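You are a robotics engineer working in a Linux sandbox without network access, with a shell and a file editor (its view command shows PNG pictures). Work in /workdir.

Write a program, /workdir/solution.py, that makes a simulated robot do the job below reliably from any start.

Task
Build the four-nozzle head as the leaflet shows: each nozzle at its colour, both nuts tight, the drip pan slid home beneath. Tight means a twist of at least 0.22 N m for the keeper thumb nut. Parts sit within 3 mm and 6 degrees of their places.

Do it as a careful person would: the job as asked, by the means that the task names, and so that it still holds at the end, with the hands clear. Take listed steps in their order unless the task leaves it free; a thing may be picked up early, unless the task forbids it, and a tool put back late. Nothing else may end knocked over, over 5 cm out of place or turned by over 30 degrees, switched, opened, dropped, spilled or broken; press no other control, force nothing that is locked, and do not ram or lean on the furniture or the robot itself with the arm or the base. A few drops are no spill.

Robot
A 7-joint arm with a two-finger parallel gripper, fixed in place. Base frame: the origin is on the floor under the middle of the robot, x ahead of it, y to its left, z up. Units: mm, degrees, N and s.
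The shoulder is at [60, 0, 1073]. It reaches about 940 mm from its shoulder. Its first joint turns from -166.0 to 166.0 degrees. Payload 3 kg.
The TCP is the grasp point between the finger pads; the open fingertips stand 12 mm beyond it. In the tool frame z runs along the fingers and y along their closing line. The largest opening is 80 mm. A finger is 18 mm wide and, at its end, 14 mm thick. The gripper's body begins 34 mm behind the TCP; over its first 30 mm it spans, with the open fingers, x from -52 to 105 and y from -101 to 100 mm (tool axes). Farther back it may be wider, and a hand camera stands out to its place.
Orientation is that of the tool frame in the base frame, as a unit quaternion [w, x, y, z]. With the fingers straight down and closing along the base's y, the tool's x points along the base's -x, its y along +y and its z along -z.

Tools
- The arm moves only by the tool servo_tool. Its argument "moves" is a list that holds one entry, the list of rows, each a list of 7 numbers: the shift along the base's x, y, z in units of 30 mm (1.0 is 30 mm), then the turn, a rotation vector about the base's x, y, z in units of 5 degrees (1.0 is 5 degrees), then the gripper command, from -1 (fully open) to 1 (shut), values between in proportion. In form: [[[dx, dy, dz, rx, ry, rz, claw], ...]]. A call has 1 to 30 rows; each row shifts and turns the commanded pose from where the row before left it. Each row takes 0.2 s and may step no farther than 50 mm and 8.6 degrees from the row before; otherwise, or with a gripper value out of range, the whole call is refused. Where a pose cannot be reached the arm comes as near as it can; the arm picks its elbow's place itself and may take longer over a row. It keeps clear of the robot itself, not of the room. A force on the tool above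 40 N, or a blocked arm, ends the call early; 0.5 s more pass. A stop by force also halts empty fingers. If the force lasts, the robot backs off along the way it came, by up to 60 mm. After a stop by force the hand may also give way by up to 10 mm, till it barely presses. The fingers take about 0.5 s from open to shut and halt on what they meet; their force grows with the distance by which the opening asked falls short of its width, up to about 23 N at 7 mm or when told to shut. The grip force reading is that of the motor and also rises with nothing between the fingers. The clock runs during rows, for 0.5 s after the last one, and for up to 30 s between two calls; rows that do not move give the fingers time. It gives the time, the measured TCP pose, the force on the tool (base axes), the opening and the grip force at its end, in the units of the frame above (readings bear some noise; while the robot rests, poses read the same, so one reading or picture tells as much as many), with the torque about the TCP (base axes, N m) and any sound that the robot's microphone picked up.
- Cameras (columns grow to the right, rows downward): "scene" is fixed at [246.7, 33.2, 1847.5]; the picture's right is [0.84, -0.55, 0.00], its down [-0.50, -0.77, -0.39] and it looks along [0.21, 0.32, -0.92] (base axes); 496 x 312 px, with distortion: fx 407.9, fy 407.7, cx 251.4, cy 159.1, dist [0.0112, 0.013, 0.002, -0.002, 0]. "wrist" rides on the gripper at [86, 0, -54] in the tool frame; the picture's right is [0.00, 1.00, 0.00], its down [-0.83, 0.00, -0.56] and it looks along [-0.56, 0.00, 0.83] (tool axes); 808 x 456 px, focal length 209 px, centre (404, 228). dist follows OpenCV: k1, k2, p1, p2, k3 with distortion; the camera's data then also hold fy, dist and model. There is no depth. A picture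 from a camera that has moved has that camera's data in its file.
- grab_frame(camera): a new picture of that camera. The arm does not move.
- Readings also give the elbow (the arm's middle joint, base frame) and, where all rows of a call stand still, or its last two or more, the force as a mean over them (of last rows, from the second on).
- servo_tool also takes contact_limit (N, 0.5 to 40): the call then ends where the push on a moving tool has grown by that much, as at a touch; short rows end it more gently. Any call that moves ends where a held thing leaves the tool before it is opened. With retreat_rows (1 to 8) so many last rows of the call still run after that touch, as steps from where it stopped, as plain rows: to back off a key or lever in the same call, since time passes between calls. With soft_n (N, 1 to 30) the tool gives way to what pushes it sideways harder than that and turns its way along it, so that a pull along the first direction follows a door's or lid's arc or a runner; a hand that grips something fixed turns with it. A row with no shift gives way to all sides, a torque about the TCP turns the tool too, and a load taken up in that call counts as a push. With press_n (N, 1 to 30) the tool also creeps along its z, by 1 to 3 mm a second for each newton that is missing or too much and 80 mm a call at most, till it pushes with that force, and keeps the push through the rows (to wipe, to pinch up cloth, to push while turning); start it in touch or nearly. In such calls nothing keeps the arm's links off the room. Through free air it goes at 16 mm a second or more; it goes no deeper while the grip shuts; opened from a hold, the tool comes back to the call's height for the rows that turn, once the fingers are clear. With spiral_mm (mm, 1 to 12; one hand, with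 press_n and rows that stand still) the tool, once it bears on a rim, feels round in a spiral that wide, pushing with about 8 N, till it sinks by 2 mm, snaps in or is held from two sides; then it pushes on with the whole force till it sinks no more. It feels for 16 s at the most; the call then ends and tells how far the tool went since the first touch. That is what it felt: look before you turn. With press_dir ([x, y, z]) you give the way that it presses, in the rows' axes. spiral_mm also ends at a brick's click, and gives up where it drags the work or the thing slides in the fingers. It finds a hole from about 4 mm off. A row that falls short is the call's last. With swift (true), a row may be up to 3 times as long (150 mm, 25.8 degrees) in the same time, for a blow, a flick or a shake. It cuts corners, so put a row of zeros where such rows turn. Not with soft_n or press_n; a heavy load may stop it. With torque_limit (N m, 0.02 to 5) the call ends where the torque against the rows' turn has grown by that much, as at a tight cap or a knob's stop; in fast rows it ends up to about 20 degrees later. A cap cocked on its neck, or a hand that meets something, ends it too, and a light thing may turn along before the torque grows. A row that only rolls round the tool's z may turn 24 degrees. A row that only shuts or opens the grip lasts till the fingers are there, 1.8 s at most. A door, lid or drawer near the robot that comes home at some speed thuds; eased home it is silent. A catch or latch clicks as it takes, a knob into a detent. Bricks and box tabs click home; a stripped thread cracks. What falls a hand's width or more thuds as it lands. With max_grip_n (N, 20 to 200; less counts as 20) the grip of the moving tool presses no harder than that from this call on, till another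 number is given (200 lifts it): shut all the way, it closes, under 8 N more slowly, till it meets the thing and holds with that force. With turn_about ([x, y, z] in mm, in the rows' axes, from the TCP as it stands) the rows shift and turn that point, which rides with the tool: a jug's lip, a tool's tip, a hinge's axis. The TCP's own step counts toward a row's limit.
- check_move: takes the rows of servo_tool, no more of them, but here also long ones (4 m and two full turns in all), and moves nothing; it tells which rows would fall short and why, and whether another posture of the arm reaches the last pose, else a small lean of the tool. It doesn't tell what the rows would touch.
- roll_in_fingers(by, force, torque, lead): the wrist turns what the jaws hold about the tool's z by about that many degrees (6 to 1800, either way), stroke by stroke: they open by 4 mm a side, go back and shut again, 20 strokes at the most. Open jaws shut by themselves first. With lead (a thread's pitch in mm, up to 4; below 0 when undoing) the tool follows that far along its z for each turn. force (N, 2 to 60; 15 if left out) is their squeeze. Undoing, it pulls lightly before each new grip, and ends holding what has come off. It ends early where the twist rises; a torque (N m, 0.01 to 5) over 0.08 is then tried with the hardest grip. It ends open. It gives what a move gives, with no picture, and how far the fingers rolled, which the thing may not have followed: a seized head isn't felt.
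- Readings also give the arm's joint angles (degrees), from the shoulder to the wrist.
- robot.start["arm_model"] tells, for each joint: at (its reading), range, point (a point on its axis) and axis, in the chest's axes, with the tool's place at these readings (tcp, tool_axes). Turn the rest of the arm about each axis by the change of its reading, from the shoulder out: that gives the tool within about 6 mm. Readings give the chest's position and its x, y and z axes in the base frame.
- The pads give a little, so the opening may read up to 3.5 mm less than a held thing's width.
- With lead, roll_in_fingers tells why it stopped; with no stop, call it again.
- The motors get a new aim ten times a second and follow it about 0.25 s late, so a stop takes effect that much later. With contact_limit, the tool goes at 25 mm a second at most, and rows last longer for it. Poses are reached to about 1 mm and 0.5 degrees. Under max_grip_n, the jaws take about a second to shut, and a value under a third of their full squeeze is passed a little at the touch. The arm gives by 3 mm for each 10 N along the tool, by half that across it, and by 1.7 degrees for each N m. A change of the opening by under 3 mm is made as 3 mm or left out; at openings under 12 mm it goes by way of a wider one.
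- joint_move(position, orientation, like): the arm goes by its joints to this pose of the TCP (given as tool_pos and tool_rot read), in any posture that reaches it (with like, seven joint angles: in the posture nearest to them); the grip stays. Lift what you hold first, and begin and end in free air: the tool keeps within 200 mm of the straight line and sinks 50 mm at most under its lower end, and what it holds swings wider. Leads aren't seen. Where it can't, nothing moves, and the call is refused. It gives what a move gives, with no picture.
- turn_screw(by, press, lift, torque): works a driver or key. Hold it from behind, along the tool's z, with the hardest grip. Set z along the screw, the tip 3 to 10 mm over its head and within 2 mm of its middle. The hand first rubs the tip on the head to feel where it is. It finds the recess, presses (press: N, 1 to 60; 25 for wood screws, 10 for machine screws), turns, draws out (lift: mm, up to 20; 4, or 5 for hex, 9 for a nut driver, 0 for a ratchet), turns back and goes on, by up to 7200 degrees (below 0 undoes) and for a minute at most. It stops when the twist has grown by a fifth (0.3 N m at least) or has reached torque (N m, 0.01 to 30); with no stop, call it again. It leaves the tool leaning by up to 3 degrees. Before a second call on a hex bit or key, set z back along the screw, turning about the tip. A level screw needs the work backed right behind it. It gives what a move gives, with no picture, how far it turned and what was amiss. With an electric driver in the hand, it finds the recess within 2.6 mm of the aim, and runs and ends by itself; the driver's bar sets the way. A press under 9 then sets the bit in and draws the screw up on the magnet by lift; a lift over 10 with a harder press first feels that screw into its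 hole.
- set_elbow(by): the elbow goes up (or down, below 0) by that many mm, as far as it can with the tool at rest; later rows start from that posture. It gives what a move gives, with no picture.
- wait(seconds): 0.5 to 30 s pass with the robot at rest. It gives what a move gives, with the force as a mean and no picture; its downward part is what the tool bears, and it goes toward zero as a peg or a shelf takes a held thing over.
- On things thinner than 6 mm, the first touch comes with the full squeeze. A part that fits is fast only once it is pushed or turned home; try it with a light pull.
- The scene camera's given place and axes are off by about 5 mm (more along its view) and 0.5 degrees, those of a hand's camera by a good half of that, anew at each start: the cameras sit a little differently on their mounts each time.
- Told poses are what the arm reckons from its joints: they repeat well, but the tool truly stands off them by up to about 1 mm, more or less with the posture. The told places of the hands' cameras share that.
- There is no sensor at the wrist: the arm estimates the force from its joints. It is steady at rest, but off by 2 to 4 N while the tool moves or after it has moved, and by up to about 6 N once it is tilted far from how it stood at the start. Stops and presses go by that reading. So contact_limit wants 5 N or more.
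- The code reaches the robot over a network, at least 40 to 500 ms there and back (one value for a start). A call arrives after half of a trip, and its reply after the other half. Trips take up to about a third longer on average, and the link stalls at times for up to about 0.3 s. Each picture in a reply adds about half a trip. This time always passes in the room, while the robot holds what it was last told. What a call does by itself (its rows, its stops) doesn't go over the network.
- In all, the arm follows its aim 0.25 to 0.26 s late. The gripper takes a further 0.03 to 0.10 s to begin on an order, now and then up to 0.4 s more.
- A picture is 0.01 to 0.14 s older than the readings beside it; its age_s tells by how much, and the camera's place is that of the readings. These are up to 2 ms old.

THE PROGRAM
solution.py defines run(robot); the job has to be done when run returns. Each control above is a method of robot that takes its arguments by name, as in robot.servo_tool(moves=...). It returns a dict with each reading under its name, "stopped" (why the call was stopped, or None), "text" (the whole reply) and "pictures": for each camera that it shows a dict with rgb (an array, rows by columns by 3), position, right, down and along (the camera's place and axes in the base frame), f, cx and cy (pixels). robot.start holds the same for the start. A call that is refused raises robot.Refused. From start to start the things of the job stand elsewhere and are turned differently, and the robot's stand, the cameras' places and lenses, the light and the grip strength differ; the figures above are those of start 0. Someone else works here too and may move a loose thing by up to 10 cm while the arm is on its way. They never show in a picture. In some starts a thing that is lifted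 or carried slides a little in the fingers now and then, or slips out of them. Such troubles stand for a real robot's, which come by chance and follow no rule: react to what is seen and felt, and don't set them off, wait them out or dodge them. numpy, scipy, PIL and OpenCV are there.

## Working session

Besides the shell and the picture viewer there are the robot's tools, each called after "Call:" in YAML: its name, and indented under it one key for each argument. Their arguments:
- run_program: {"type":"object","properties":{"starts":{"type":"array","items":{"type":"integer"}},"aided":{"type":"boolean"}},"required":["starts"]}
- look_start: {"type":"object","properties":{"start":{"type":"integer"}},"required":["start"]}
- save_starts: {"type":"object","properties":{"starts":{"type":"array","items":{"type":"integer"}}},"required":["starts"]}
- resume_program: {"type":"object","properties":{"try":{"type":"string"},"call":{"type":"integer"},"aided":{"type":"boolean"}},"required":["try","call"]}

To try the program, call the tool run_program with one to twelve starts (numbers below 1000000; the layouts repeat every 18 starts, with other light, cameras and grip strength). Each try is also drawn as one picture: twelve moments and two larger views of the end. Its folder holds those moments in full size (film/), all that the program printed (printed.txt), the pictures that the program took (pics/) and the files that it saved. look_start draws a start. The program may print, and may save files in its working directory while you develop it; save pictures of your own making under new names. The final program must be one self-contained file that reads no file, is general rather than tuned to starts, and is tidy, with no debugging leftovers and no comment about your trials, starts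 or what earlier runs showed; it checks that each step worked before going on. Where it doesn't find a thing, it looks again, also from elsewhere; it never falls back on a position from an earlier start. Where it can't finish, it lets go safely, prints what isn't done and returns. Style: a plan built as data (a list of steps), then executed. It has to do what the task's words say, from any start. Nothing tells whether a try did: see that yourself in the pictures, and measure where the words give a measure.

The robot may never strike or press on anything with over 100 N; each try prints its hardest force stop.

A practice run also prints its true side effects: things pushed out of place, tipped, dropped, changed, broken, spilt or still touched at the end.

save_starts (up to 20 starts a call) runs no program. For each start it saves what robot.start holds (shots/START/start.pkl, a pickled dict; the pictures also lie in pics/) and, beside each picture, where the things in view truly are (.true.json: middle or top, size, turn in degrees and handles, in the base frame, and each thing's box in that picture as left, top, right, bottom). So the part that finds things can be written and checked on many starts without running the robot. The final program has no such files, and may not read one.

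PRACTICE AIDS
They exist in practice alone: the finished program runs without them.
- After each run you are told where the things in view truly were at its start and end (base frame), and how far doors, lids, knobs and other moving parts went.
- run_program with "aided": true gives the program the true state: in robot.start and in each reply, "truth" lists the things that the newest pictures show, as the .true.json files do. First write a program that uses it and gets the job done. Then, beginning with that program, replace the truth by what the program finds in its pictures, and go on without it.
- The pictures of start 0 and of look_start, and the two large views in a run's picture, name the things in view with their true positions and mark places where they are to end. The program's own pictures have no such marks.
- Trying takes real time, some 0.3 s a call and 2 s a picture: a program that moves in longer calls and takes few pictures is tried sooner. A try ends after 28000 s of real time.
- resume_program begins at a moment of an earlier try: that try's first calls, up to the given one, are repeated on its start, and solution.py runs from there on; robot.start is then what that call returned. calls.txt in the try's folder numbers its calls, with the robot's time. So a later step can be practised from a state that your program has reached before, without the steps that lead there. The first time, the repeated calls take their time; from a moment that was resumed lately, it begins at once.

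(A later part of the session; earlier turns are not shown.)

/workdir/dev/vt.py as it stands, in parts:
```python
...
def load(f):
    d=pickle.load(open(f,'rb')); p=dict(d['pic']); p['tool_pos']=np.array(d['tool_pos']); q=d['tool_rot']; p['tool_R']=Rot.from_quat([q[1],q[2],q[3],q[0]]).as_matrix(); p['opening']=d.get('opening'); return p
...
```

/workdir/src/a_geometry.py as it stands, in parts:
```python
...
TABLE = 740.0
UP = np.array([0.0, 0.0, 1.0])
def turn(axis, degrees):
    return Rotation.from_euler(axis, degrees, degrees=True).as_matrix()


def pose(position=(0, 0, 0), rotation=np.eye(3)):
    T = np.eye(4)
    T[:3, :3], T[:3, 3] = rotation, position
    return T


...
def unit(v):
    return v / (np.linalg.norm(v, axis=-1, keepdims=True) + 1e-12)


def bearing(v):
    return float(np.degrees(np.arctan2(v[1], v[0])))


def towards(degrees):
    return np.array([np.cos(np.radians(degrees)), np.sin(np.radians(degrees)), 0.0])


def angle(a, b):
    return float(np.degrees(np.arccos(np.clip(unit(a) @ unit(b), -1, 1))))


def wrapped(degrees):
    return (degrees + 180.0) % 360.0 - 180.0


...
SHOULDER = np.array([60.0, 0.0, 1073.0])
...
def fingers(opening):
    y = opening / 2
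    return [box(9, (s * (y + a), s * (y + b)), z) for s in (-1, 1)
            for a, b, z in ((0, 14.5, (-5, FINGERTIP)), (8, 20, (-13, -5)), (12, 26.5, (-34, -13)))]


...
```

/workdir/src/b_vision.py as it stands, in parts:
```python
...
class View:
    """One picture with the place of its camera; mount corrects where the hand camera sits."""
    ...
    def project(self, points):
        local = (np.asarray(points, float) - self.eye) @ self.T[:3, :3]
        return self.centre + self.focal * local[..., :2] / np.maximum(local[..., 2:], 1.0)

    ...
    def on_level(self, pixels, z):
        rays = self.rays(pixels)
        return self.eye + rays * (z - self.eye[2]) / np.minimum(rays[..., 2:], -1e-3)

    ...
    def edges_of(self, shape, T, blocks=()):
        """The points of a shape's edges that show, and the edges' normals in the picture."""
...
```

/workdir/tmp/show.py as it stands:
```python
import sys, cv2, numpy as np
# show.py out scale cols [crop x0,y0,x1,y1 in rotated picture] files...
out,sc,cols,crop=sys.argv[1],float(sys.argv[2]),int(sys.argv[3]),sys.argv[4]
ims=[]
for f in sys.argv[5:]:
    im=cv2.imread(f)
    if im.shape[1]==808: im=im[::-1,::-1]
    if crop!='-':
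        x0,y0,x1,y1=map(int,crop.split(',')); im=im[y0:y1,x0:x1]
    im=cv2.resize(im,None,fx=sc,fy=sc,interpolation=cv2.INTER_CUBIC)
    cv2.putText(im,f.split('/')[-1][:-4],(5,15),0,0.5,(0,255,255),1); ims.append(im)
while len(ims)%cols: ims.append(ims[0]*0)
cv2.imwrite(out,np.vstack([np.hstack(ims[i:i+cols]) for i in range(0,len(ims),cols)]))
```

```bash
cd /workdir; python3 -c "
import pickle,numpy as np
for i in range(18):
    S=pickle.load(open(f'shots/{i}/start.pkl','rb'))
    print(i,S['tool_pos'],S['tool_rot'],S['chest position'],S['joint angles'],S['pictures']['scene']['position'],S['pictures']['scene']['rgb'].shape,S['pictures']['wrist']['rgb'].shape,S['pictures']['wrist']['f'])
"
python3 tmp/show.py tmp/a.png 0.8 4 - $(for i in 0 1 2 3 4 5 6 7 8 9 10 11 12 13 14 15; do ls shots/$i/pics/*scene.png; done)
```

```text
0 [126.0, 373.1, 1063.7] [-0.001, 0.001, 1.0, 0.0] [-0.0, 0.0, 1073.1] [79.0, -29.5, 0.9, 149.1, 0.6, 60.4, 79.6] [ 246.7   33.2 1847.5] (312, 496, 3) (456, 808, 3) 209.2
1 [415.6, -218.6, 1124.8] [0.0, 0.0, 1.0, 0.0] [0.0, -0.1, 1073.0] [-12.0, -26.1, -17.1, 136.1, -8.0, 69.2, -24.7] [ 286.3  320.  1848.5] (312, 496, 3) (456, 808, 3) 209.2
2 [59.3, 381.8, 1121.3] [0.0, -0.002, 1.0, -0.001] [-0.1, 0.0, 1072.8] [68.9, -33.3, 18.2, 141.7, 10.4, 70.6, 80.6] [ 134.2  139.8 1992.8] (312, 496, 3) (456, 808, 3) 209.2
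3 [406.4, 236.6, 1045.5] [0.0, 0.001, 1.0, 0.001] [0.1, -0.1, 1073.2] [33.9, -20.6, 0.4, 144.4, 0.3, 56.0, 34.2] [ 374.1 -221.  2141.2] (312, 496, 3) (456, 808, 3) 209.2
4 [499.7, -81.8, 1063.8] [-0.001, 0.001, 1.0, 0.001] [-0.1, -0.0, 1073.0] [-9.0, -16.6, -1.5, 137.8, -0.4, 58.9, -10.1] [ 162.1 -215.  1876.6] (312, 496, 3) (456, 808, 3) 209.2
5 [401.4, 87.1, 1145.3] [0.0, 0.001, 1.0, 0.0] [-0.0, -0.0, 1072.9] [12.4, -37.7, 1.5, 142.9, 1.0, 74.7, 13.5] [-241.   669.3 1613.7] (312, 496, 3) (456, 808, 3) 209.2
6 [472.1, 111.5, 1043.9] [0.0, 0.0, 1.0, 0.0] [-0.0, 0.2, 1073.0] [15.1, -19.0, 0.0, 143.2, 0.0, 55.8, 15.1] [ 313.   191.7 1902.8] (312, 496, 3) (456, 808, 3) 209.2
7 [344.8, 341.2, 1057.3] [-0.001, 0.0, 1.0, 0.0] [-0.0, -0.0, 1073.1] [54.2, -16.8, -3.9, 139.0, -1.2, 57.8, 51.2] [ 331.7  347.8 1933.2] (312, 496, 3) (456, 808, 3) 209.2
8 [478.0, 260.9, 1072.9] [0.0, 0.0, 1.0, 0.0] [-0.0, 0.2, 1072.9] [32.0, -9.3, 0.0, 129.0, 0.0, 60.4, 32.0] [ 528.   312.9 1855.4] (312, 496, 3) (456, 808, 3) 209.2
9 [358.8, 198.9, 1149.2] [-0.001, -0.002, 1.0, -0.001] [0.0, -0.1, 1073.2] [31.3, -36.4, 1.9, 141.4, 1.2, 75.1, 32.3] [ 435.8  -21.1 1914.3] (312, 496, 3) (456, 808, 3) 209.2
10 [402.1, 83.0, 1112.0] [0.0, 0.0, 1.0, -0.001] [0.0, -0.1, 1073.0] [12.3, -37.0, 1.2, 147.3, 0.7, 69.8, 13.0] [ -45.6  492.2 1920.1] (312, 496, 3) (456, 808, 3) 209.2
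11 [452.8, -251.5, 1044.6] [0.001, 0.0, 1.0, -0.001] [-0.1, 0.1, 1073.0] [17.0, -18.1, -47.5, 135.9, -15.8, 57.4, -20.5] [ 243.7  261.  1881.8] (312, 496, 3) (456, 808, 3) 209.2
12 [56.0, 465.4, 1109.8] [0.0, 0.0, 1.0, 0.0] [0.2, -0.0, 1073.1] [60.3, -17.9, 27.6, 129.9, 9.0, 66.4, 83.2] [ 310.7 -100.3 1841.5] (312, 496, 3) (456, 808, 3) 209.2
13 [134.2, 387.5, 1047.9] [0.0, -0.001, 1.0, 0.0] [-0.1, 0.1, 1073.0] [77.3, -25.4, 1.8, 148.2, 0.9, 57.2, 78.4] [  67.2  118.4 1892.2] (312, 496, 3) (456, 808, 3) 209.2
14 [373.0, 310.1, 1088.1] [0.0, 0.0, 1.0, 0.0] [0.1, -0.2, 1072.9] [43.6, -19.2, 1.1, 136.6, 0.4, 62.6, 44.4] [ 155.2  -34.8 2205. ] (312, 496, 3) (456, 808, 3) 209.2
15 [443.2, -12.2, 1101.9] [0.0, -0.001, 1.0, 0.0] [-0.0, 0.1, 1073.0] [-1.6, -30.5, -0.2, 144.2, -0.1, 66.4, -1.7] [ -70.5  -74.2 2207.5] (312, 496, 3) (456, 808, 3) 209.2
16 [240.1, 479.8, 1130.6] [0.0, 0.0, 1.0, 0.0] [0.0, -0.1, 1073.0] [69.1, -8.3, 0.3, 119.2, 0.0, 69.1, 69.4] [ 260.6 -255.1 1767. ] (312, 496, 3) (456, 808, 3) 209.2
17 [286.1, 480.8, 1131.5] [0.001, 0.0, 1.0, 0.0] [-0.0, -0.0, 1073.0] [64.8, -5.0, 0.0, 115.4, 0.0, 69.5, 64.8] [-145.   366.5 2143.3] (312, 496, 3) (456, 808, 3) 209.2
```

View /workdir/tmp/a.png

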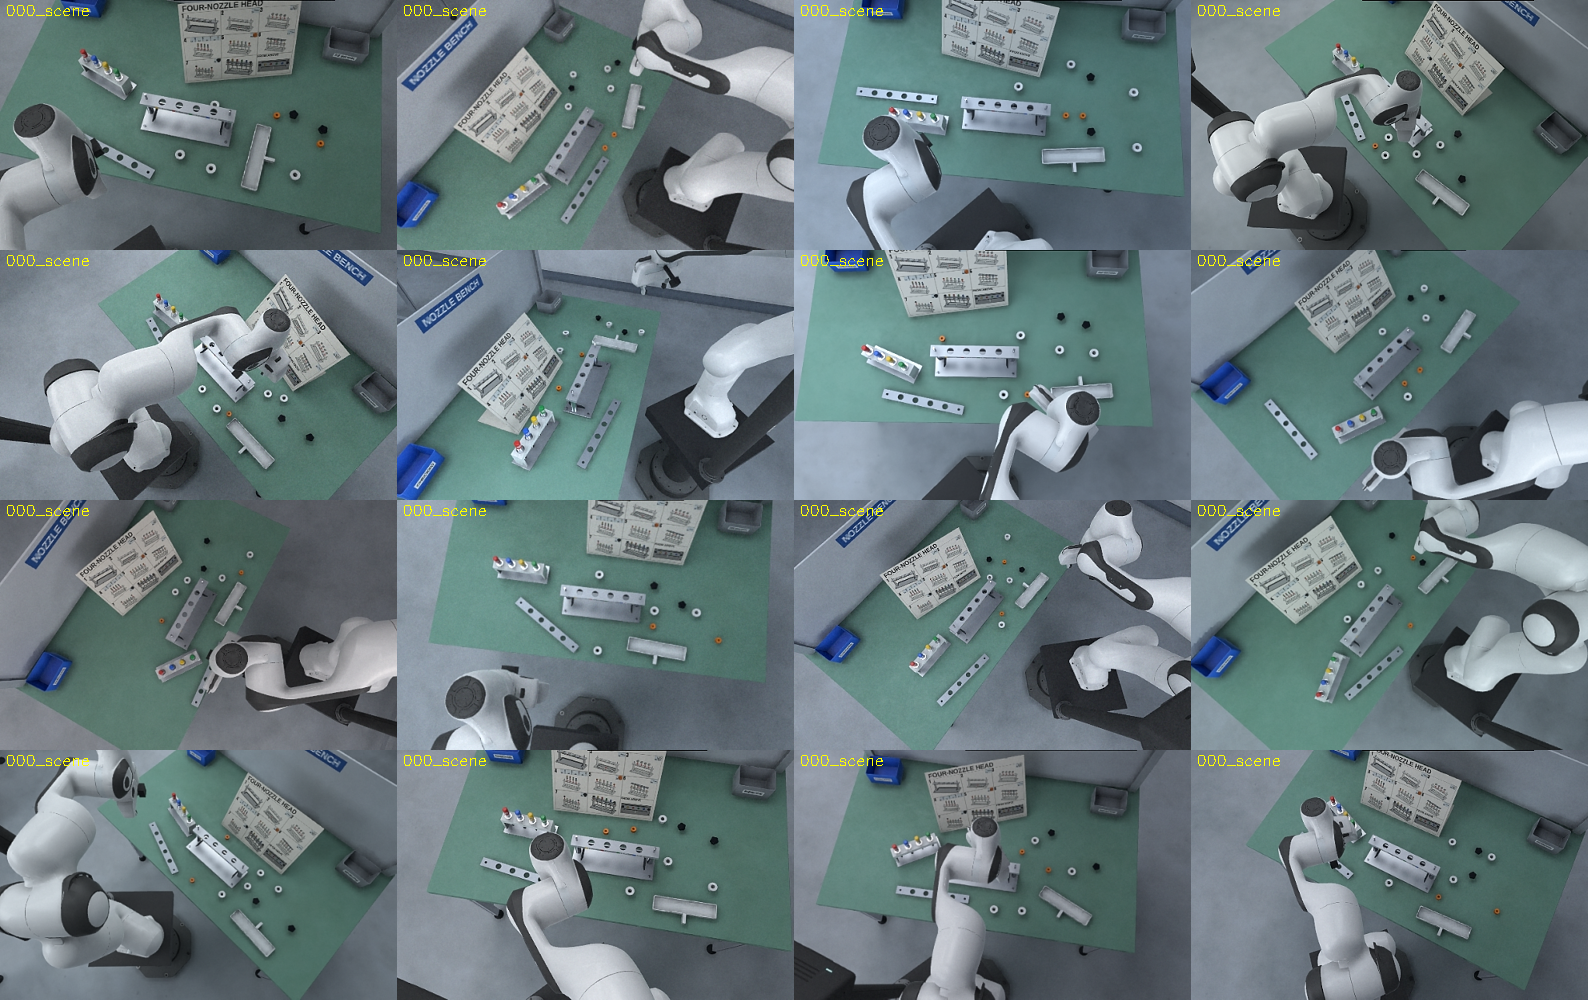

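```bash
cd /workdir; cat > src/c_arm.py <<'EOF'
# ---------------------------------------------------------------- the arm

class Trouble(Exception):
    """An attempt went wrong; the step may be tried again."""


class Dropped(Trouble):
    """The part has left the fingers."""


def stance(position, heading, tilt=0.0):
    """Where the hand stands: its TCP, the way its camera faces, and its fingers' lean that way."""
    midway = bearing(position - SHOULDER) + 45
    return np.array([*position, midway + wrapped(heading - midway), tilt], float)


def tool(s):
    return pose(s[:3], turn("z", s[3]) @ turn("y", 180 - s[4]))


def stance_of(T):
    heading = bearing(T[:3, 1]) - 90
    return stance(T[:3, 3], heading, bearing((-T[2, 2], T[:3, 2] @ towards(heading))))


def moved(s, offset):
    return s + np.r_[offset, 0, 0]


def between(a, b, step, degrees):
    """Evenly spaced stances from just after a up to b."""
    n = max(1.0, np.linalg.norm(b[:3] - a[:3]) / step, np.linalg.norm(b[3:] - a[3:]) / degrees)
    return list(np.linspace(a, b, int(np.ceil(n)) + 1)[1:])


def wrist_of(T):
    """The wrist's place with the elbow up, and how much room the joints then have (1 is ample)."""
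    fingers_way = T[:3, 2]
    flange = T[:3, 3] - 207 * fingers_way
    forearm = towards(bearing(flange - SHOULDER))
    for _ in range(8):
        outward = unit(forearm - (forearm @ fingers_way) * fingers_way)
        span = flange - 88 * outward - SHOULDER
        length = np.linalg.norm(span)
        bend = np.arccos(np.clip((length ** 2 + 392.8 ** 2 - 326.6 ** 2) / (2 * 392.8 * length), -1, 1))
        slope = np.arcsin(span[2] / length) - bend - np.radians(12.1)
        forearm = np.cos(slope) * towards(bearing(span)) + np.sin(slope) * UP
    roll = wrapped(-bearing(-outward @ T[:3, :2] * (1, -1)) - 45)
    twist = angle(np.cross(outward, fingers_way), towards(bearing(span) + 90))
    room = min((712 - length) / 25, (length - 225) / 40, (angle(forearm, fingers_way) - 18) / 15,
               (152 - abs(roll)) / 20, (85 - twist) / 25)
    return SHOULDER + span, room


class Arm:
    """Moves the hand and keeps track of the pose that the robot was last told to hold."""

    def __init__(self, robot):
        self.robot, self.claw, self.mount = robot, 80.0, np.eye(4)
        self.read(robot.start)

    def read(self, reply):
        w, x, y, z = reply["tool_rot"]
        self.reply = reply
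        self.T = self.aim = pose(reply["tool_pos"], Rotation.from_quat((x, y, z, w)).as_matrix())
        self.force, self.opening = np.array(reply["force"]), reply["opening"]

    @property
    def stance(self):
        return stance_of(self.aim)

    def follow(self, stances, **options):
        """Runs one row for each stance. Returns why the arm stopped early, or None."""
        for first in range(0, len(stances), 30):
            rows, aim = [], self.aim
            for s in stances[first:first + 30]:
                T = tool(s)
                spin = Rotation.from_matrix(T[:3, :3] @ aim[:3, :3].T).as_rotvec(degrees=True)
                rows.append([*((T[:3, 3] - aim[:3, 3]) / 30).tolist(), *(spin / 5).tolist(), 1 - self.claw / 40])
                aim = T
            self.read(self.robot.servo_tool(moves=[rows], **options))
            stopped = self.reply["stopped"]
            if stopped and "left the tool" in stopped:
                raise Dropped("the part slipped out of the fingers")
            if stopped or "fell short" in self.reply["text"]:
                return stopped or "out of reach"
            if "press_n" not in options and "soft_n" not in options:
                self.aim = aim
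        return None

    def move(self, *stances, step=45.0, **options):
        path = [self.stance]
        for s in stances:
            path += between(path[-1], s, step, min(7.5, step))
        stopped = self.follow(path[1:], **options)
        if stopped:
            raise Trouble(f"the arm was stopped: {stopped}")

    def grip(self, opening, **options):
        self.claw = float(np.clip(opening, 0, 80))
        self.follow([self.stance], **options)

    def raise_elbow(self):
        if abs(self.reply["joint angles"][2]) > 20:
            self.read(self.robot.set_elbow(by=150))

    def look(self):
        picture = self.robot.grab_frame(camera="wrist")["pictures"]["wrist"]
        return View(picture, self.opening, self.mount)

    def scene(self):
        return View(self.robot.grab_frame(camera="scene")["pictures"]["scene"])


EOF
cat > dev/t2.py <<'EOF'
exec(''.join(open(f'/workdir/src/{n}.py').read() for n in ('a_geometry','b_vision','c_arm')))
for p,h,t in [([500,0,1150],0,0),([500,0,1150],90,0),([500,0,1150],180,0),([500,0,1150],195,0),([500,0,1150],-105,0),([500,0,1150],180,-30),([500,0,1050],180,-30),([800,0,1050],180,-30),([500,0,1050],90,-30),([500,0,1050],0,-50),([655,0,1050],0,-50),([850,0,765],0,0),([860,0,765],0,0),([916,0,765],0,20),([940,0,765],0,30),([341,0,765],0,0),([341,0,1000],0,0),([341,0,1100],0,0),([933,0,862],0,25),([933,0,960],0,25)]:
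    s=stance(np.array(p,float),h,t); w,r=wrist_of(tool(s)); print(p,h,t,stance_of(tool(s)).round(1)[3:],w.round(),np.linalg.norm(w-SHOULDER).round(),round(r,2))
EOF
python3 dev/t2.py; grep -rh -o "short[^']*" runs/*/calls.txt runs/*/printed.txt | sort | uniq -c | head; tail -8 runs/009_start1/calls.txt | cut -c1-300
```

```text
[500, 0, 1150] 0 0 [0. 0.] [ 412.    0. 1357.] 452.0 3.4
[500, 0, 1150] 90 0 [90.  0.] [ 412.   -0. 1357.] 452.0 3.4
[500, 0, 1150] 180 0 [180.   0.] [ 412.   -0. 1357.] 452.0 0.85
[500, 0, 1150] 195 0 [195.   0.] [ 412.    0. 1357.] 452.0 0.1
[500, 0, 1150] -105 0 [-105.    0.] [ 412.    0. 1357.] 452.0 0.1
[500, 0, 1150] 180 -30 [180. -30.] [ 320.    0. 1285.] 336.0 0.85
[500, 0, 1050] 180 -30 [180. -30.] [ 320.   -0. 1185.] 283.0 -0.11
[800, 0, 1050] 180 -30 [180. -30.] [ 620.    0. 1185.] 571.0 0.51
[500, 0, 1050] 90 -30 [ 90. -30.] [ 422.   69. 1249.] 408.0 2.09
[500, 0, 1050] 0 -50 [  0. -50.] [ 602.    0. 1250.] 570.0 3.4
[655, 0, 1050] 0 -50 [  0. -50.] [ 757.    0. 1250.] 719.0 -0.29
[850, 0, 765] 0 0 [0. 0.] [762.   0. 972.] 709.0 0.11
[860, 0, 765] 0 0 [0. 0.] [772.   0. 972.] 719.0 -0.29
[916, 0, 765] 0 20 [ 0. 20.] [763.   0. 929.] 717.0 -0.2
[940, 0, 765] 0 30 [ 0. 30.] [760.   0. 900.] 721.0 -0.37
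[341, 0, 765] 0 0 [0. 0.] [429.   0. 972.] 383.0 -3.8
[341, 0, 1000] 0 0 [0. 0.] [ 253.    0. 1207.] 235.0 0.25
[341, 0, 1100] 0 0 [0. 0.] [ 253.    0. 1307.] 303.0 1.96
[933, 0, 862] 0 25 [ 0. 25.] [ 766.    0. 1012.] 708.0 0.15
[933, 0, 960] 0 25 [ 0. 25.] [ 766.    0. 1110.] 707.0 0.21
      1 short
      1 short by 15.0 mm and 0.0 degrees) | joints allow a turn about the tool
      1 short by 162.0 mm and 0.0 degrees; no clear posture reaches the last pose from here)
      1 short by 33.0 mm and 0.0 degrees) | joints allow a turn about the tool
      1 short: row 1 (row 1: the arm is stretched; short by 162.0 mm and 0.0 degrees; no clear posture reaches the last pose from here)
18 40.3 s servo_tool
19 42.6 s servo_tool
20 44.8 s servo_tool
21 48.8 s servo_tool
22 51.1 s servo_tool
23 52.2 s servo_tool
24 54.6 s servo_tool
25 56.7 s servo_tool
```

```bash
cd /workdir; grep -rh "short by 15.0\|short by 33.0" runs/*/printed.txt | cut -c1-700; cat > dev/e8.py <<'EOF'
import pickle
def run(robot):
    arm=Arm(robot); log=[]
    def snap(cam):
        r=robot.grab_frame(camera=cam); log.append((cam,r['pictures'][cam],arm.opening))
    v=View(robot.start['pictures']['scene'])
    pts=v.on_level(np.argwhere(v.colours['mat'])[::7,::-1],TABLE)
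    pts=pts[np.hypot(pts[:,0]-60,pts[:,1])<850]
    mid=bearing(unit(pts[:,:2]-SHOULDER[:2]).mean(0)); print(mid)
    s=arm.stance; s[2]=1110; arm.move(s)
    for da in (40,0,-40):
        a=mid+da
        arm.move(stance((SHOULDER+430*towards(a))*(1,1,0)+1110*UP,a,-5)); snap('wrist')
        if da: snap('scene')
    pickle.dump(log,open('ov.pkl','wb'))
EOF
cat src/a_geometry.py src/b_vision.py src/c_arm.py dev/e8.py > solution.py
```

```text
   t: 8.4 | tool_pos: [785.9, 543.8, 1045.6] | tool_rot: [0.299, -0.469, 0.813, 0.172] | force: [-1.5, 1.3, 1.5] | wrist_torque: [-0.25, -0.08, -0.12] | opening: 80.2 | grip_force: 0.1 | joint angles: [39.8, 70.8, -21.4, 24.3, 43.3, 52.2, -37.4] | elbow: [328.0, 184.0, 1105.0] | out of reach, approached as far as the arm can: row 1 (row 1: the arm is stretched; short by 15.0 mm and 0.0 degrees) | joints allow a turn about the tool's z of: [150.0, -170.0] | chest position: [0.1, 0.0, 1073.1] | chest axes: [[1.0, -0.0001, 0.0], [0.0001, 1.0, 0.0], [0.0, 0.0, 1.0]]
   t: 10.2 | tool_pos: [829.9, 480.8, 984.9] | tool_rot: [0.299, -0.468, 0.814, 0.171] | force: [-0.5, 2.3, 0.9] | wrist_torque: [-0.11, 0.03, -0.07] | opening: 80.2 | grip_force: 0.1 | joint angles: [31.3, 73.8, -7.3, 25.6, 34.1, 48.3, -44.1] | elbow: [344.1, 160.1, 1083.1] | out of reach, approached as far as the arm can: row 3 (row 3: the arm is stretched; short by 33.0 mm and 0.0 degrees) | joints allow a turn about the tool's z of: [160.0, -170.0] | chest position: [-0.1, 0.0, 1073.1] | chest axes: [[1.0, -0.0001, 0.0001], [0.0001, 1.0, 0.0], [-0.0001, 0.0, 1.0]]
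```

```bash
cd /workdir; sed -i 's/"fell short" in self.reply/"out of reach" in self.reply/' src/c_arm.py; cat src/a_geometry.py src/b_vision.py src/c_arm.py dev/e8.py > solution.py
```

```text
(no output)
```

Call:
run_program:
  starts: [0,1,7,10,12]
  aided: true

```text
start 0: the program ran to its end; ended at 8 s after 9 calls; force stops 0; side effects: none; picture: runs/010_start0/film.png
truly, at the start (base frame, mm): drip pan middle [602.0, 200.0, 751.0], turned 40.0 degrees; guide bush middle [658.0, 88.0, 752.0], turned -140.0 degrees; yellow trial nozzle middle [305.0, 759.0, 812.0], turned -65.0 degrees; guide bush middle [366.0, 363.0, 752.0], turned 90.0 degrees; red trial nozzle middle [263.0, 850.0, 812.0], turned -65.0 degrees; guide bush middle [429.0, 262.0, 752.0], turned -101.0 degrees; green trial nozzle middle [326.0, 714.0, 812.0], turned -65.0 degrees; guide bush middle [575.0, 457.0, 752.0], turned -26.0 degrees; blue trial nozzle middle [284.0, 805.0, 812.0], turned -65.0 degrees; keeper bar middle [169.0, 498.0, 745.0], turned -60.0 degrees; orange spacer middle [747.0, 300.0, 748.0], turned -65.0 degrees; orange spacer middle [810.0, 128.0, 748.0], turned -105.0 degrees; keeper thumb nut middle [798.0, 268.0, 752.0], turned -14.0 degrees; keeper thumb nut middle [849.0, 163.0, 752.0], turned -136.0 degrees
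truly, at the end (base frame, mm): drip pan middle [602.0, 200.0, 751.0], turned 40.0 degrees; guide bush middle [658.0, 88.0, 752.0], turned -140.0 degrees; yellow trial nozzle middle [305.0, 759.0, 812.0], turned -65.0 degrees; guide bush middle [366.0, 363.0, 752.0], turned 90.0 degrees; red trial nozzle middle [263.0, 850.0, 812.0], turned -65.0 degrees; guide bush middle [429.0, 262.0, 752.0], turned -101.0 degrees; green trial nozzle middle [326.0, 714.0, 812.0], turned -65.0 degrees; guide bush middle [575.0, 457.0, 752.0], turned -26.0 degrees; blue trial nozzle middle [284.0, 805.0, 812.0], turned -65.0 degrees; keeper bar middle [169.0, 498.0, 745.0], turned -60.0 degrees; orange spacer middle [747.0, 300.0, 748.0], turned -65.0 degrees; orange spacer middle [810.0, 128.0, 748.0], turned -105.0 degrees; keeper thumb nut middle [798.0, 268.0, 752.0], turned -14.0 degrees; keeper thumb nut middle [849.0, 163.0, 752.0], turned -136.0 degrees
34.79860042568669

start 1: the program ran to its end; ended at 13 s after 9 calls; force stops 0; side effects: none; picture: runs/010_start1/film.png
truly, at the start (base frame, mm): drip pan middle [398.0, -227.0, 751.0], turned -73.0 degrees; guide bush middle [762.0, -224.0, 752.0], turned 75.0 degrees; yellow trial nozzle middle [609.0, 368.0, 812.0], turned -111.0 degrees; guide bush middle [625.0, -344.0, 752.0], turned -15.0 degrees; red trial nozzle middle [645.0, 461.0, 812.0], turned -111.0 degrees; guide bush middle [683.0, -56.0, 752.0], turned -130.0 degrees; green trial nozzle middle [591.0, 321.0, 812.0], turned -111.0 degrees; guide bush middle [553.0, -250.0, 752.0], turned 24.0 degrees; blue trial nozzle middle [627.0, 415.0, 812.0], turned -111.0 degrees; keeper bar middle [405.0, 236.0, 745.0], turned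 -93.0 degrees; orange spacer middle [424.0, 35.0, 748.0], turned -170.0 degrees; orange spacer middle [419.0, -44.0, 748.0], turned 89.0 degrees; keeper thumb nut middle [726.0, -152.0, 752.0], turned -164.0 degrees; keeper thumb nut middle [598.0, -406.0, 752.0], turned 170.0 degrees
truly, at the end (base frame, mm): drip pan middle [398.0, -227.0, 751.0], turned -73.0 degrees; guide bush middle [762.0, -224.0, 752.0], turned 75.0 degrees; yellow trial nozzle middle [609.0, 368.0, 812.0], turned -111.0 degrees; guide bush middle [625.0, -344.0, 752.0], turned -15.0 degrees; red trial nozzle middle [645.0, 461.0, 812.0], turned -111.0 degrees; guide bush middle [683.0, -56.0, 752.0], turned -130.0 degrees; green trial nozzle middle [591.0, 321.0, 812.0], turned -111.0 degrees; guide bush middle [553.0, -250.0, 752.0], turned 24.0 degrees; blue trial nozzle middle [627.0, 415.0, 812.0], turned -111.0 degrees; keeper bar middle [405.0, 236.0, 745.0], turned -93.0 degrees; orange spacer middle [424.0, 35.0, 748.0], turned -170.0 degrees; orange spacer middle [419.0, -44.0, 748.0], turned 89.0 degrees; keeper thumb nut middle [726.0, -152.0, 752.0], turned -164.0 degrees; keeper thumb nut middle [598.0, -406.0, 752.0], turned 170.0 degrees
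9.105296063683362

start 7: the program ran to its end; ended at 8 s after 9 calls; force stops 0; side effects: none; picture: runs/010_start7/film.png
truly, at the start (base frame, mm): drip pan middle [504.0, -310.0, 751.0], turned -81.0 degrees; guide bush middle [795.0, -368.0, 752.0], turned 149.0 degrees; yellow trial nozzle middle [541.0, 304.0, 812.0], turned -111.0 degrees; guide bush middle [480.0, 98.0, 752.0], turned -18.0 degrees; red trial nozzle middle [576.0, 397.0, 812.0], turned -111.0 degrees; guide bush middle [678.0, -248.0, 752.0], turned 157.0 degrees; green trial nozzle middle [523.0, 257.0, 812.0], turned -111.0 degrees; guide bush middle [779.0, -52.0, 752.0], turned 80.0 degrees; blue trial nozzle middle [558.0, 351.0, 812.0], turned -111.0 degrees; keeper bar middle [749.0, 541.0, 745.0], turned 177.0 degrees; orange spacer middle [525.0, -34.0, 748.0], turned 46.0 degrees; orange spacer middle [531.0, 61.0, 748.0], turned -126.0 degrees; keeper thumb nut middle [807.0, -281.0, 752.0], turned 6.0 degrees; keeper thumb nut middle [696.0, -387.0, 752.0], turned 16.0 degrees; nozzle caddy middle [549.0, 327.0, 780.0], turned -111.0 degrees
truly, at the end (base frame, mm): drip pan middle [504.0, -310.0, 751.0], turned -81.0 degrees; guide bush middle [795.0, -368.0, 752.0], turned 149.0 degrees; yellow trial nozzle middle [541.0, 304.0, 812.0], turned -111.0 degrees; guide bush middle [480.0, 98.0, 752.0], turned -18.0 degrees; red trial nozzle middle [576.0, 397.0, 812.0], turned -111.0 degrees; guide bush middle [678.0, -248.0, 752.0], turned 157.0 degrees; green trial nozzle middle [523.0, 257.0, 812.0], turned -111.0 degrees; guide bush middle [779.0, -52.0, 752.0], turned 80.0 degrees; blue trial nozzle middle [558.0, 351.0, 812.0], turned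 -111.0 degrees; keeper bar middle [749.0, 541.0, 745.0], turned 177.0 degrees; orange spacer middle [525.0, -34.0, 748.0], turned 46.0 degrees; orange spacer middle [531.0, 61.0, 748.0], turned -126.0 degrees; keeper thumb nut middle [807.0, -281.0, 752.0], turned 6.0 degrees; keeper thumb nut middle [696.0, -387.0, 752.0], turned 16.0 degrees
5.467414789356252

start 10: the program ran to its end; ended at 9 s after 9 calls; force stops 0; side effects: none; picture: runs/010_start10/film.png
truly, at the start (base frame, mm): drip pan middle [489.0, 220.0, 751.0], turned 132.0 degrees; guide bush middle [300.0, 408.0, 752.0], turned 35.0 degrees; yellow trial nozzle middle [212.0, 770.0, 812.0], turned -47.0 degrees; guide bush middle [583.0, 431.0, 752.0], turned 87.0 degrees; red trial nozzle middle [143.0, 843.0, 812.0], turned -47.0 degrees; guide bush middle [835.0, 290.0, 752.0], turned -90.0 degrees; green trial nozzle middle [246.0, 733.0, 812.0], turned -47.0 degrees; guide bush middle [550.0, 324.0, 752.0], turned 102.0 degrees; blue trial nozzle middle [177.0, 806.0, 812.0], turned -47.0 degrees; keeper bar middle [51.0, 635.0, 745.0], turned 127.0 degrees; orange spacer middle [363.0, 396.0, 748.0], turned -171.0 degrees; orange spacer middle [676.0, 333.0, 748.0], turned -150.0 degrees; keeper thumb nut middle [700.0, 419.0, 752.0], turned -13.0 degrees; keeper thumb nut middle [607.0, 244.0, 752.0], turned 135.0 degrees
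truly, at the end (base frame, mm): drip pan middle [489.0, 220.0, 751.0], turned 132.0 degrees; guide bush middle [300.0, 408.0, 752.0], turned 35.0 degrees; yellow trial nozzle middle [212.0, 770.0, 812.0], turned -47.0 degrees; guide bush middle [583.0, 431.0, 752.0], turned 87.0 degrees; red trial nozzle middle [143.0, 843.0, 812.0], turned -47.0 degrees; guide bush middle [835.0, 290.0, 752.0], turned -90.0 degrees; green trial nozzle middle [246.0, 733.0, 812.0], turned -47.0 degrees; guide bush middle [550.0, 324.0, 752.0], turned 102.0 degrees; blue trial nozzle middle [177.0, 806.0, 812.0], turned -47.0 degrees; keeper bar middle [51.0, 635.0, 745.0], turned 127.0 degrees; orange spacer middle [363.0, 396.0, 748.0], turned -171.0 degrees; orange spacer middle [676.0, 333.0, 748.0], turned -150.0 degrees; keeper thumb nut middle [700.0, 419.0, 752.0], turned -13.0 degrees; keeper thumb nut middle [607.0, 244.0, 752.0], turned 135.0 degrees
54.76019595467043

start 12: the program ran to its end; ended at 9 s after 9 calls; force stops 0; side effects: none; picture: runs/010_start12/film.png
truly, at the start (base frame, mm): drip pan middle [554.0, 25.0, 751.0], turned 131.0 degrees; guide bush middle [682.0, 217.0, 752.0], turned 122.0 degrees; yellow trial nozzle middle [221.0, 609.0, 812.0], turned -58.0 degrees; guide bush middle [406.0, 193.0, 752.0], turned -107.0 degrees; red trial nozzle middle [168.0, 694.0, 812.0], turned -58.0 degrees; guide bush middle [604.0, 303.0, 752.0], turned -132.0 degrees; green trial nozzle middle [247.0, 567.0, 812.0], turned -58.0 degrees; guide bush middle [533.0, 233.0, 752.0], turned 80.0 degrees; blue trial nozzle middle [194.0, 652.0, 812.0], turned -58.0 degrees; keeper bar middle [105.0, 457.0, 745.0], turned 115.0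 degrees; orange spacer middle [447.0, 512.0, 748.0], turned 43.0 degrees; orange spacer middle [261.0, 269.0, 748.0], turned -27.0 degrees; keeper thumb nut middle [569.0, 159.0, 752.0], turned -139.0 degrees; keeper thumb nut middle [722.0, 30.0, 752.0], turned 7.0 degrees; nozzle caddy middle [207.0, 630.0, 780.0], turned -58.0 degrees
truly, at the end (base frame, mm): drip pan middle [554.0, 25.0, 751.0], turned 131.0 degrees; guide bush middle [682.0, 217.0, 752.0], turned 122.0 degrees; yellow trial nozzle middle [221.0, 609.0, 812.0], turned -58.0 degrees; guide bush middle [406.0, 193.0, 752.0], turned -107.0 degrees; red trial nozzle middle [168.0, 694.0, 812.0], turned -58.0 degrees; guide bush middle [604.0, 303.0, 752.0], turned -132.0 degrees; green trial nozzle middle [247.0, 567.0, 812.0], turned -58.0 degrees; guide bush middle [533.0, 233.0, 752.0], turned 80.0 degrees; blue trial nozzle middle [194.0, 652.0, 812.0], turned -58.0 degrees; keeper bar middle [105.0, 457.0, 745.0], turned 115.0 degrees; orange spacer middle [447.0, 512.0, 748.0], turned 43.0 degrees; orange spacer middle [261.0, 269.0, 748.0], turned -27.0 degrees; keeper thumb nut middle [569.0, 159.0, 752.0], turned -139.0 degrees; keeper thumb nut middle [722.0, 30.0, 752.0], turned 7.0 degrees
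32.68075879817762
```

```bash
cd /workdir; cat > dev/t1.py <<'EOF'
import pickle,json,time,glob,os
MODS=sorted(glob.glob('/workdir/src/*.py'))
exec(''.join(open(m).read() for m in MODS))
np.set_printoptions(suppress=True,precision=2,linewidth=170)
PAL=dict(mat=(60,110,60),grey=(200,200,200),paper=(140,200,230),black=(120,0,120),orange=(0,128,255),red=(0,0,255),yellow=(0,255,255),green=(0,255,0),blue=(255,0,0))
def classes(v):
    im=np.zeros(v.size+(3,),np.uint8)
    for k,c in PAL.items(): im[v.colours[k]]=c
    im[~v.open]//=3
    return im
def overlay(v,things,sc=1,blocks=()):
    im=cv2.resize(np.clip(v.image[:,:,::-1]*1.3,0,255).astype(np.uint8),None,fx=sc,fy=sc,interpolation=cv2.INTER_CUBIC)
    for t in things:
        X,n=v.edges_of(t.shape,t.T,blocks)
        for u,w in (v.project(X)+.5)*sc-.5: cv2.circle(im,(int(round(u)),int(round(w))),1 if sc>2.5 else 0,(0,0,255),-1)
    return im
def crop(v,things,at,half=60,sc=4,blocks=()):
    im=overlay(v,things,sc,blocks); u,w=((v.project(at)+.5)*sc).astype(int); h=half*sc
    im=cv2.copyMakeBorder(im,h,h,h,h,0); u=np.clip(u,0,v.size[1]*sc); w=np.clip(w,0,v.size[0]*sc)
    im=im[w:w+2*h,u:u+2*h]
    return np.ascontiguousarray(im[::-1,::-1] if v.on_hand else im)
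def sheet(ims,cols,name='a'):
    ims=list(ims); H=max(i.shape[0] for i in ims); W=max(i.shape[1] for i in ims)
    ims=[cv2.copyMakeBorder(np.ascontiguousarray(i),0,H-i.shape[0],0,W-i.shape[1],0) for i in ims]
    while len(ims)%cols: ims.append(ims[0]*0)
    cv2.imwrite(f'/workdir/tmp/{name}.png',np.vstack([np.hstack(ims[i:i+cols]) for i in range(0,len(ims),cols)]))
def truth(i):
    d={}
    for f in sorted(glob.glob(f'/workdir/shots/{i%18}/pics/*.true.json')):
        j=json.load(open(f))
        for t in (j if isinstance(j,list) else j['things']): d[(t['name'],tuple(t['centre']))]=t
    return list(d.values())
def ov(i):
    return [View(p,o if c=='wrist' else None) for c,p,o in pickle.load(open(f'/workdir/runs/010_start{i}/ov.pkl','rb'))]
def desc(T): return f"{T[:3,3].round(2)} yaw {bearing(T[:3,0]):.2f} lean {angle(T[:3,2],UP):.2f}"
EOF
cat > dev/t2.py <<'EOF'
exec(open('/workdir/dev/t1.py').read())
ims=[]
for i in (10,7):
    V=[v for v in ov(i) if v.on_hand]
    for v in V: ims+=[overlay(v,[])[::-1,::-1],classes(v)[::-1,::-1]]
sheet(ims[:6]+ims[8:10],2)
EOF
python3 dev/t2.py
```

```text
(no output)
```

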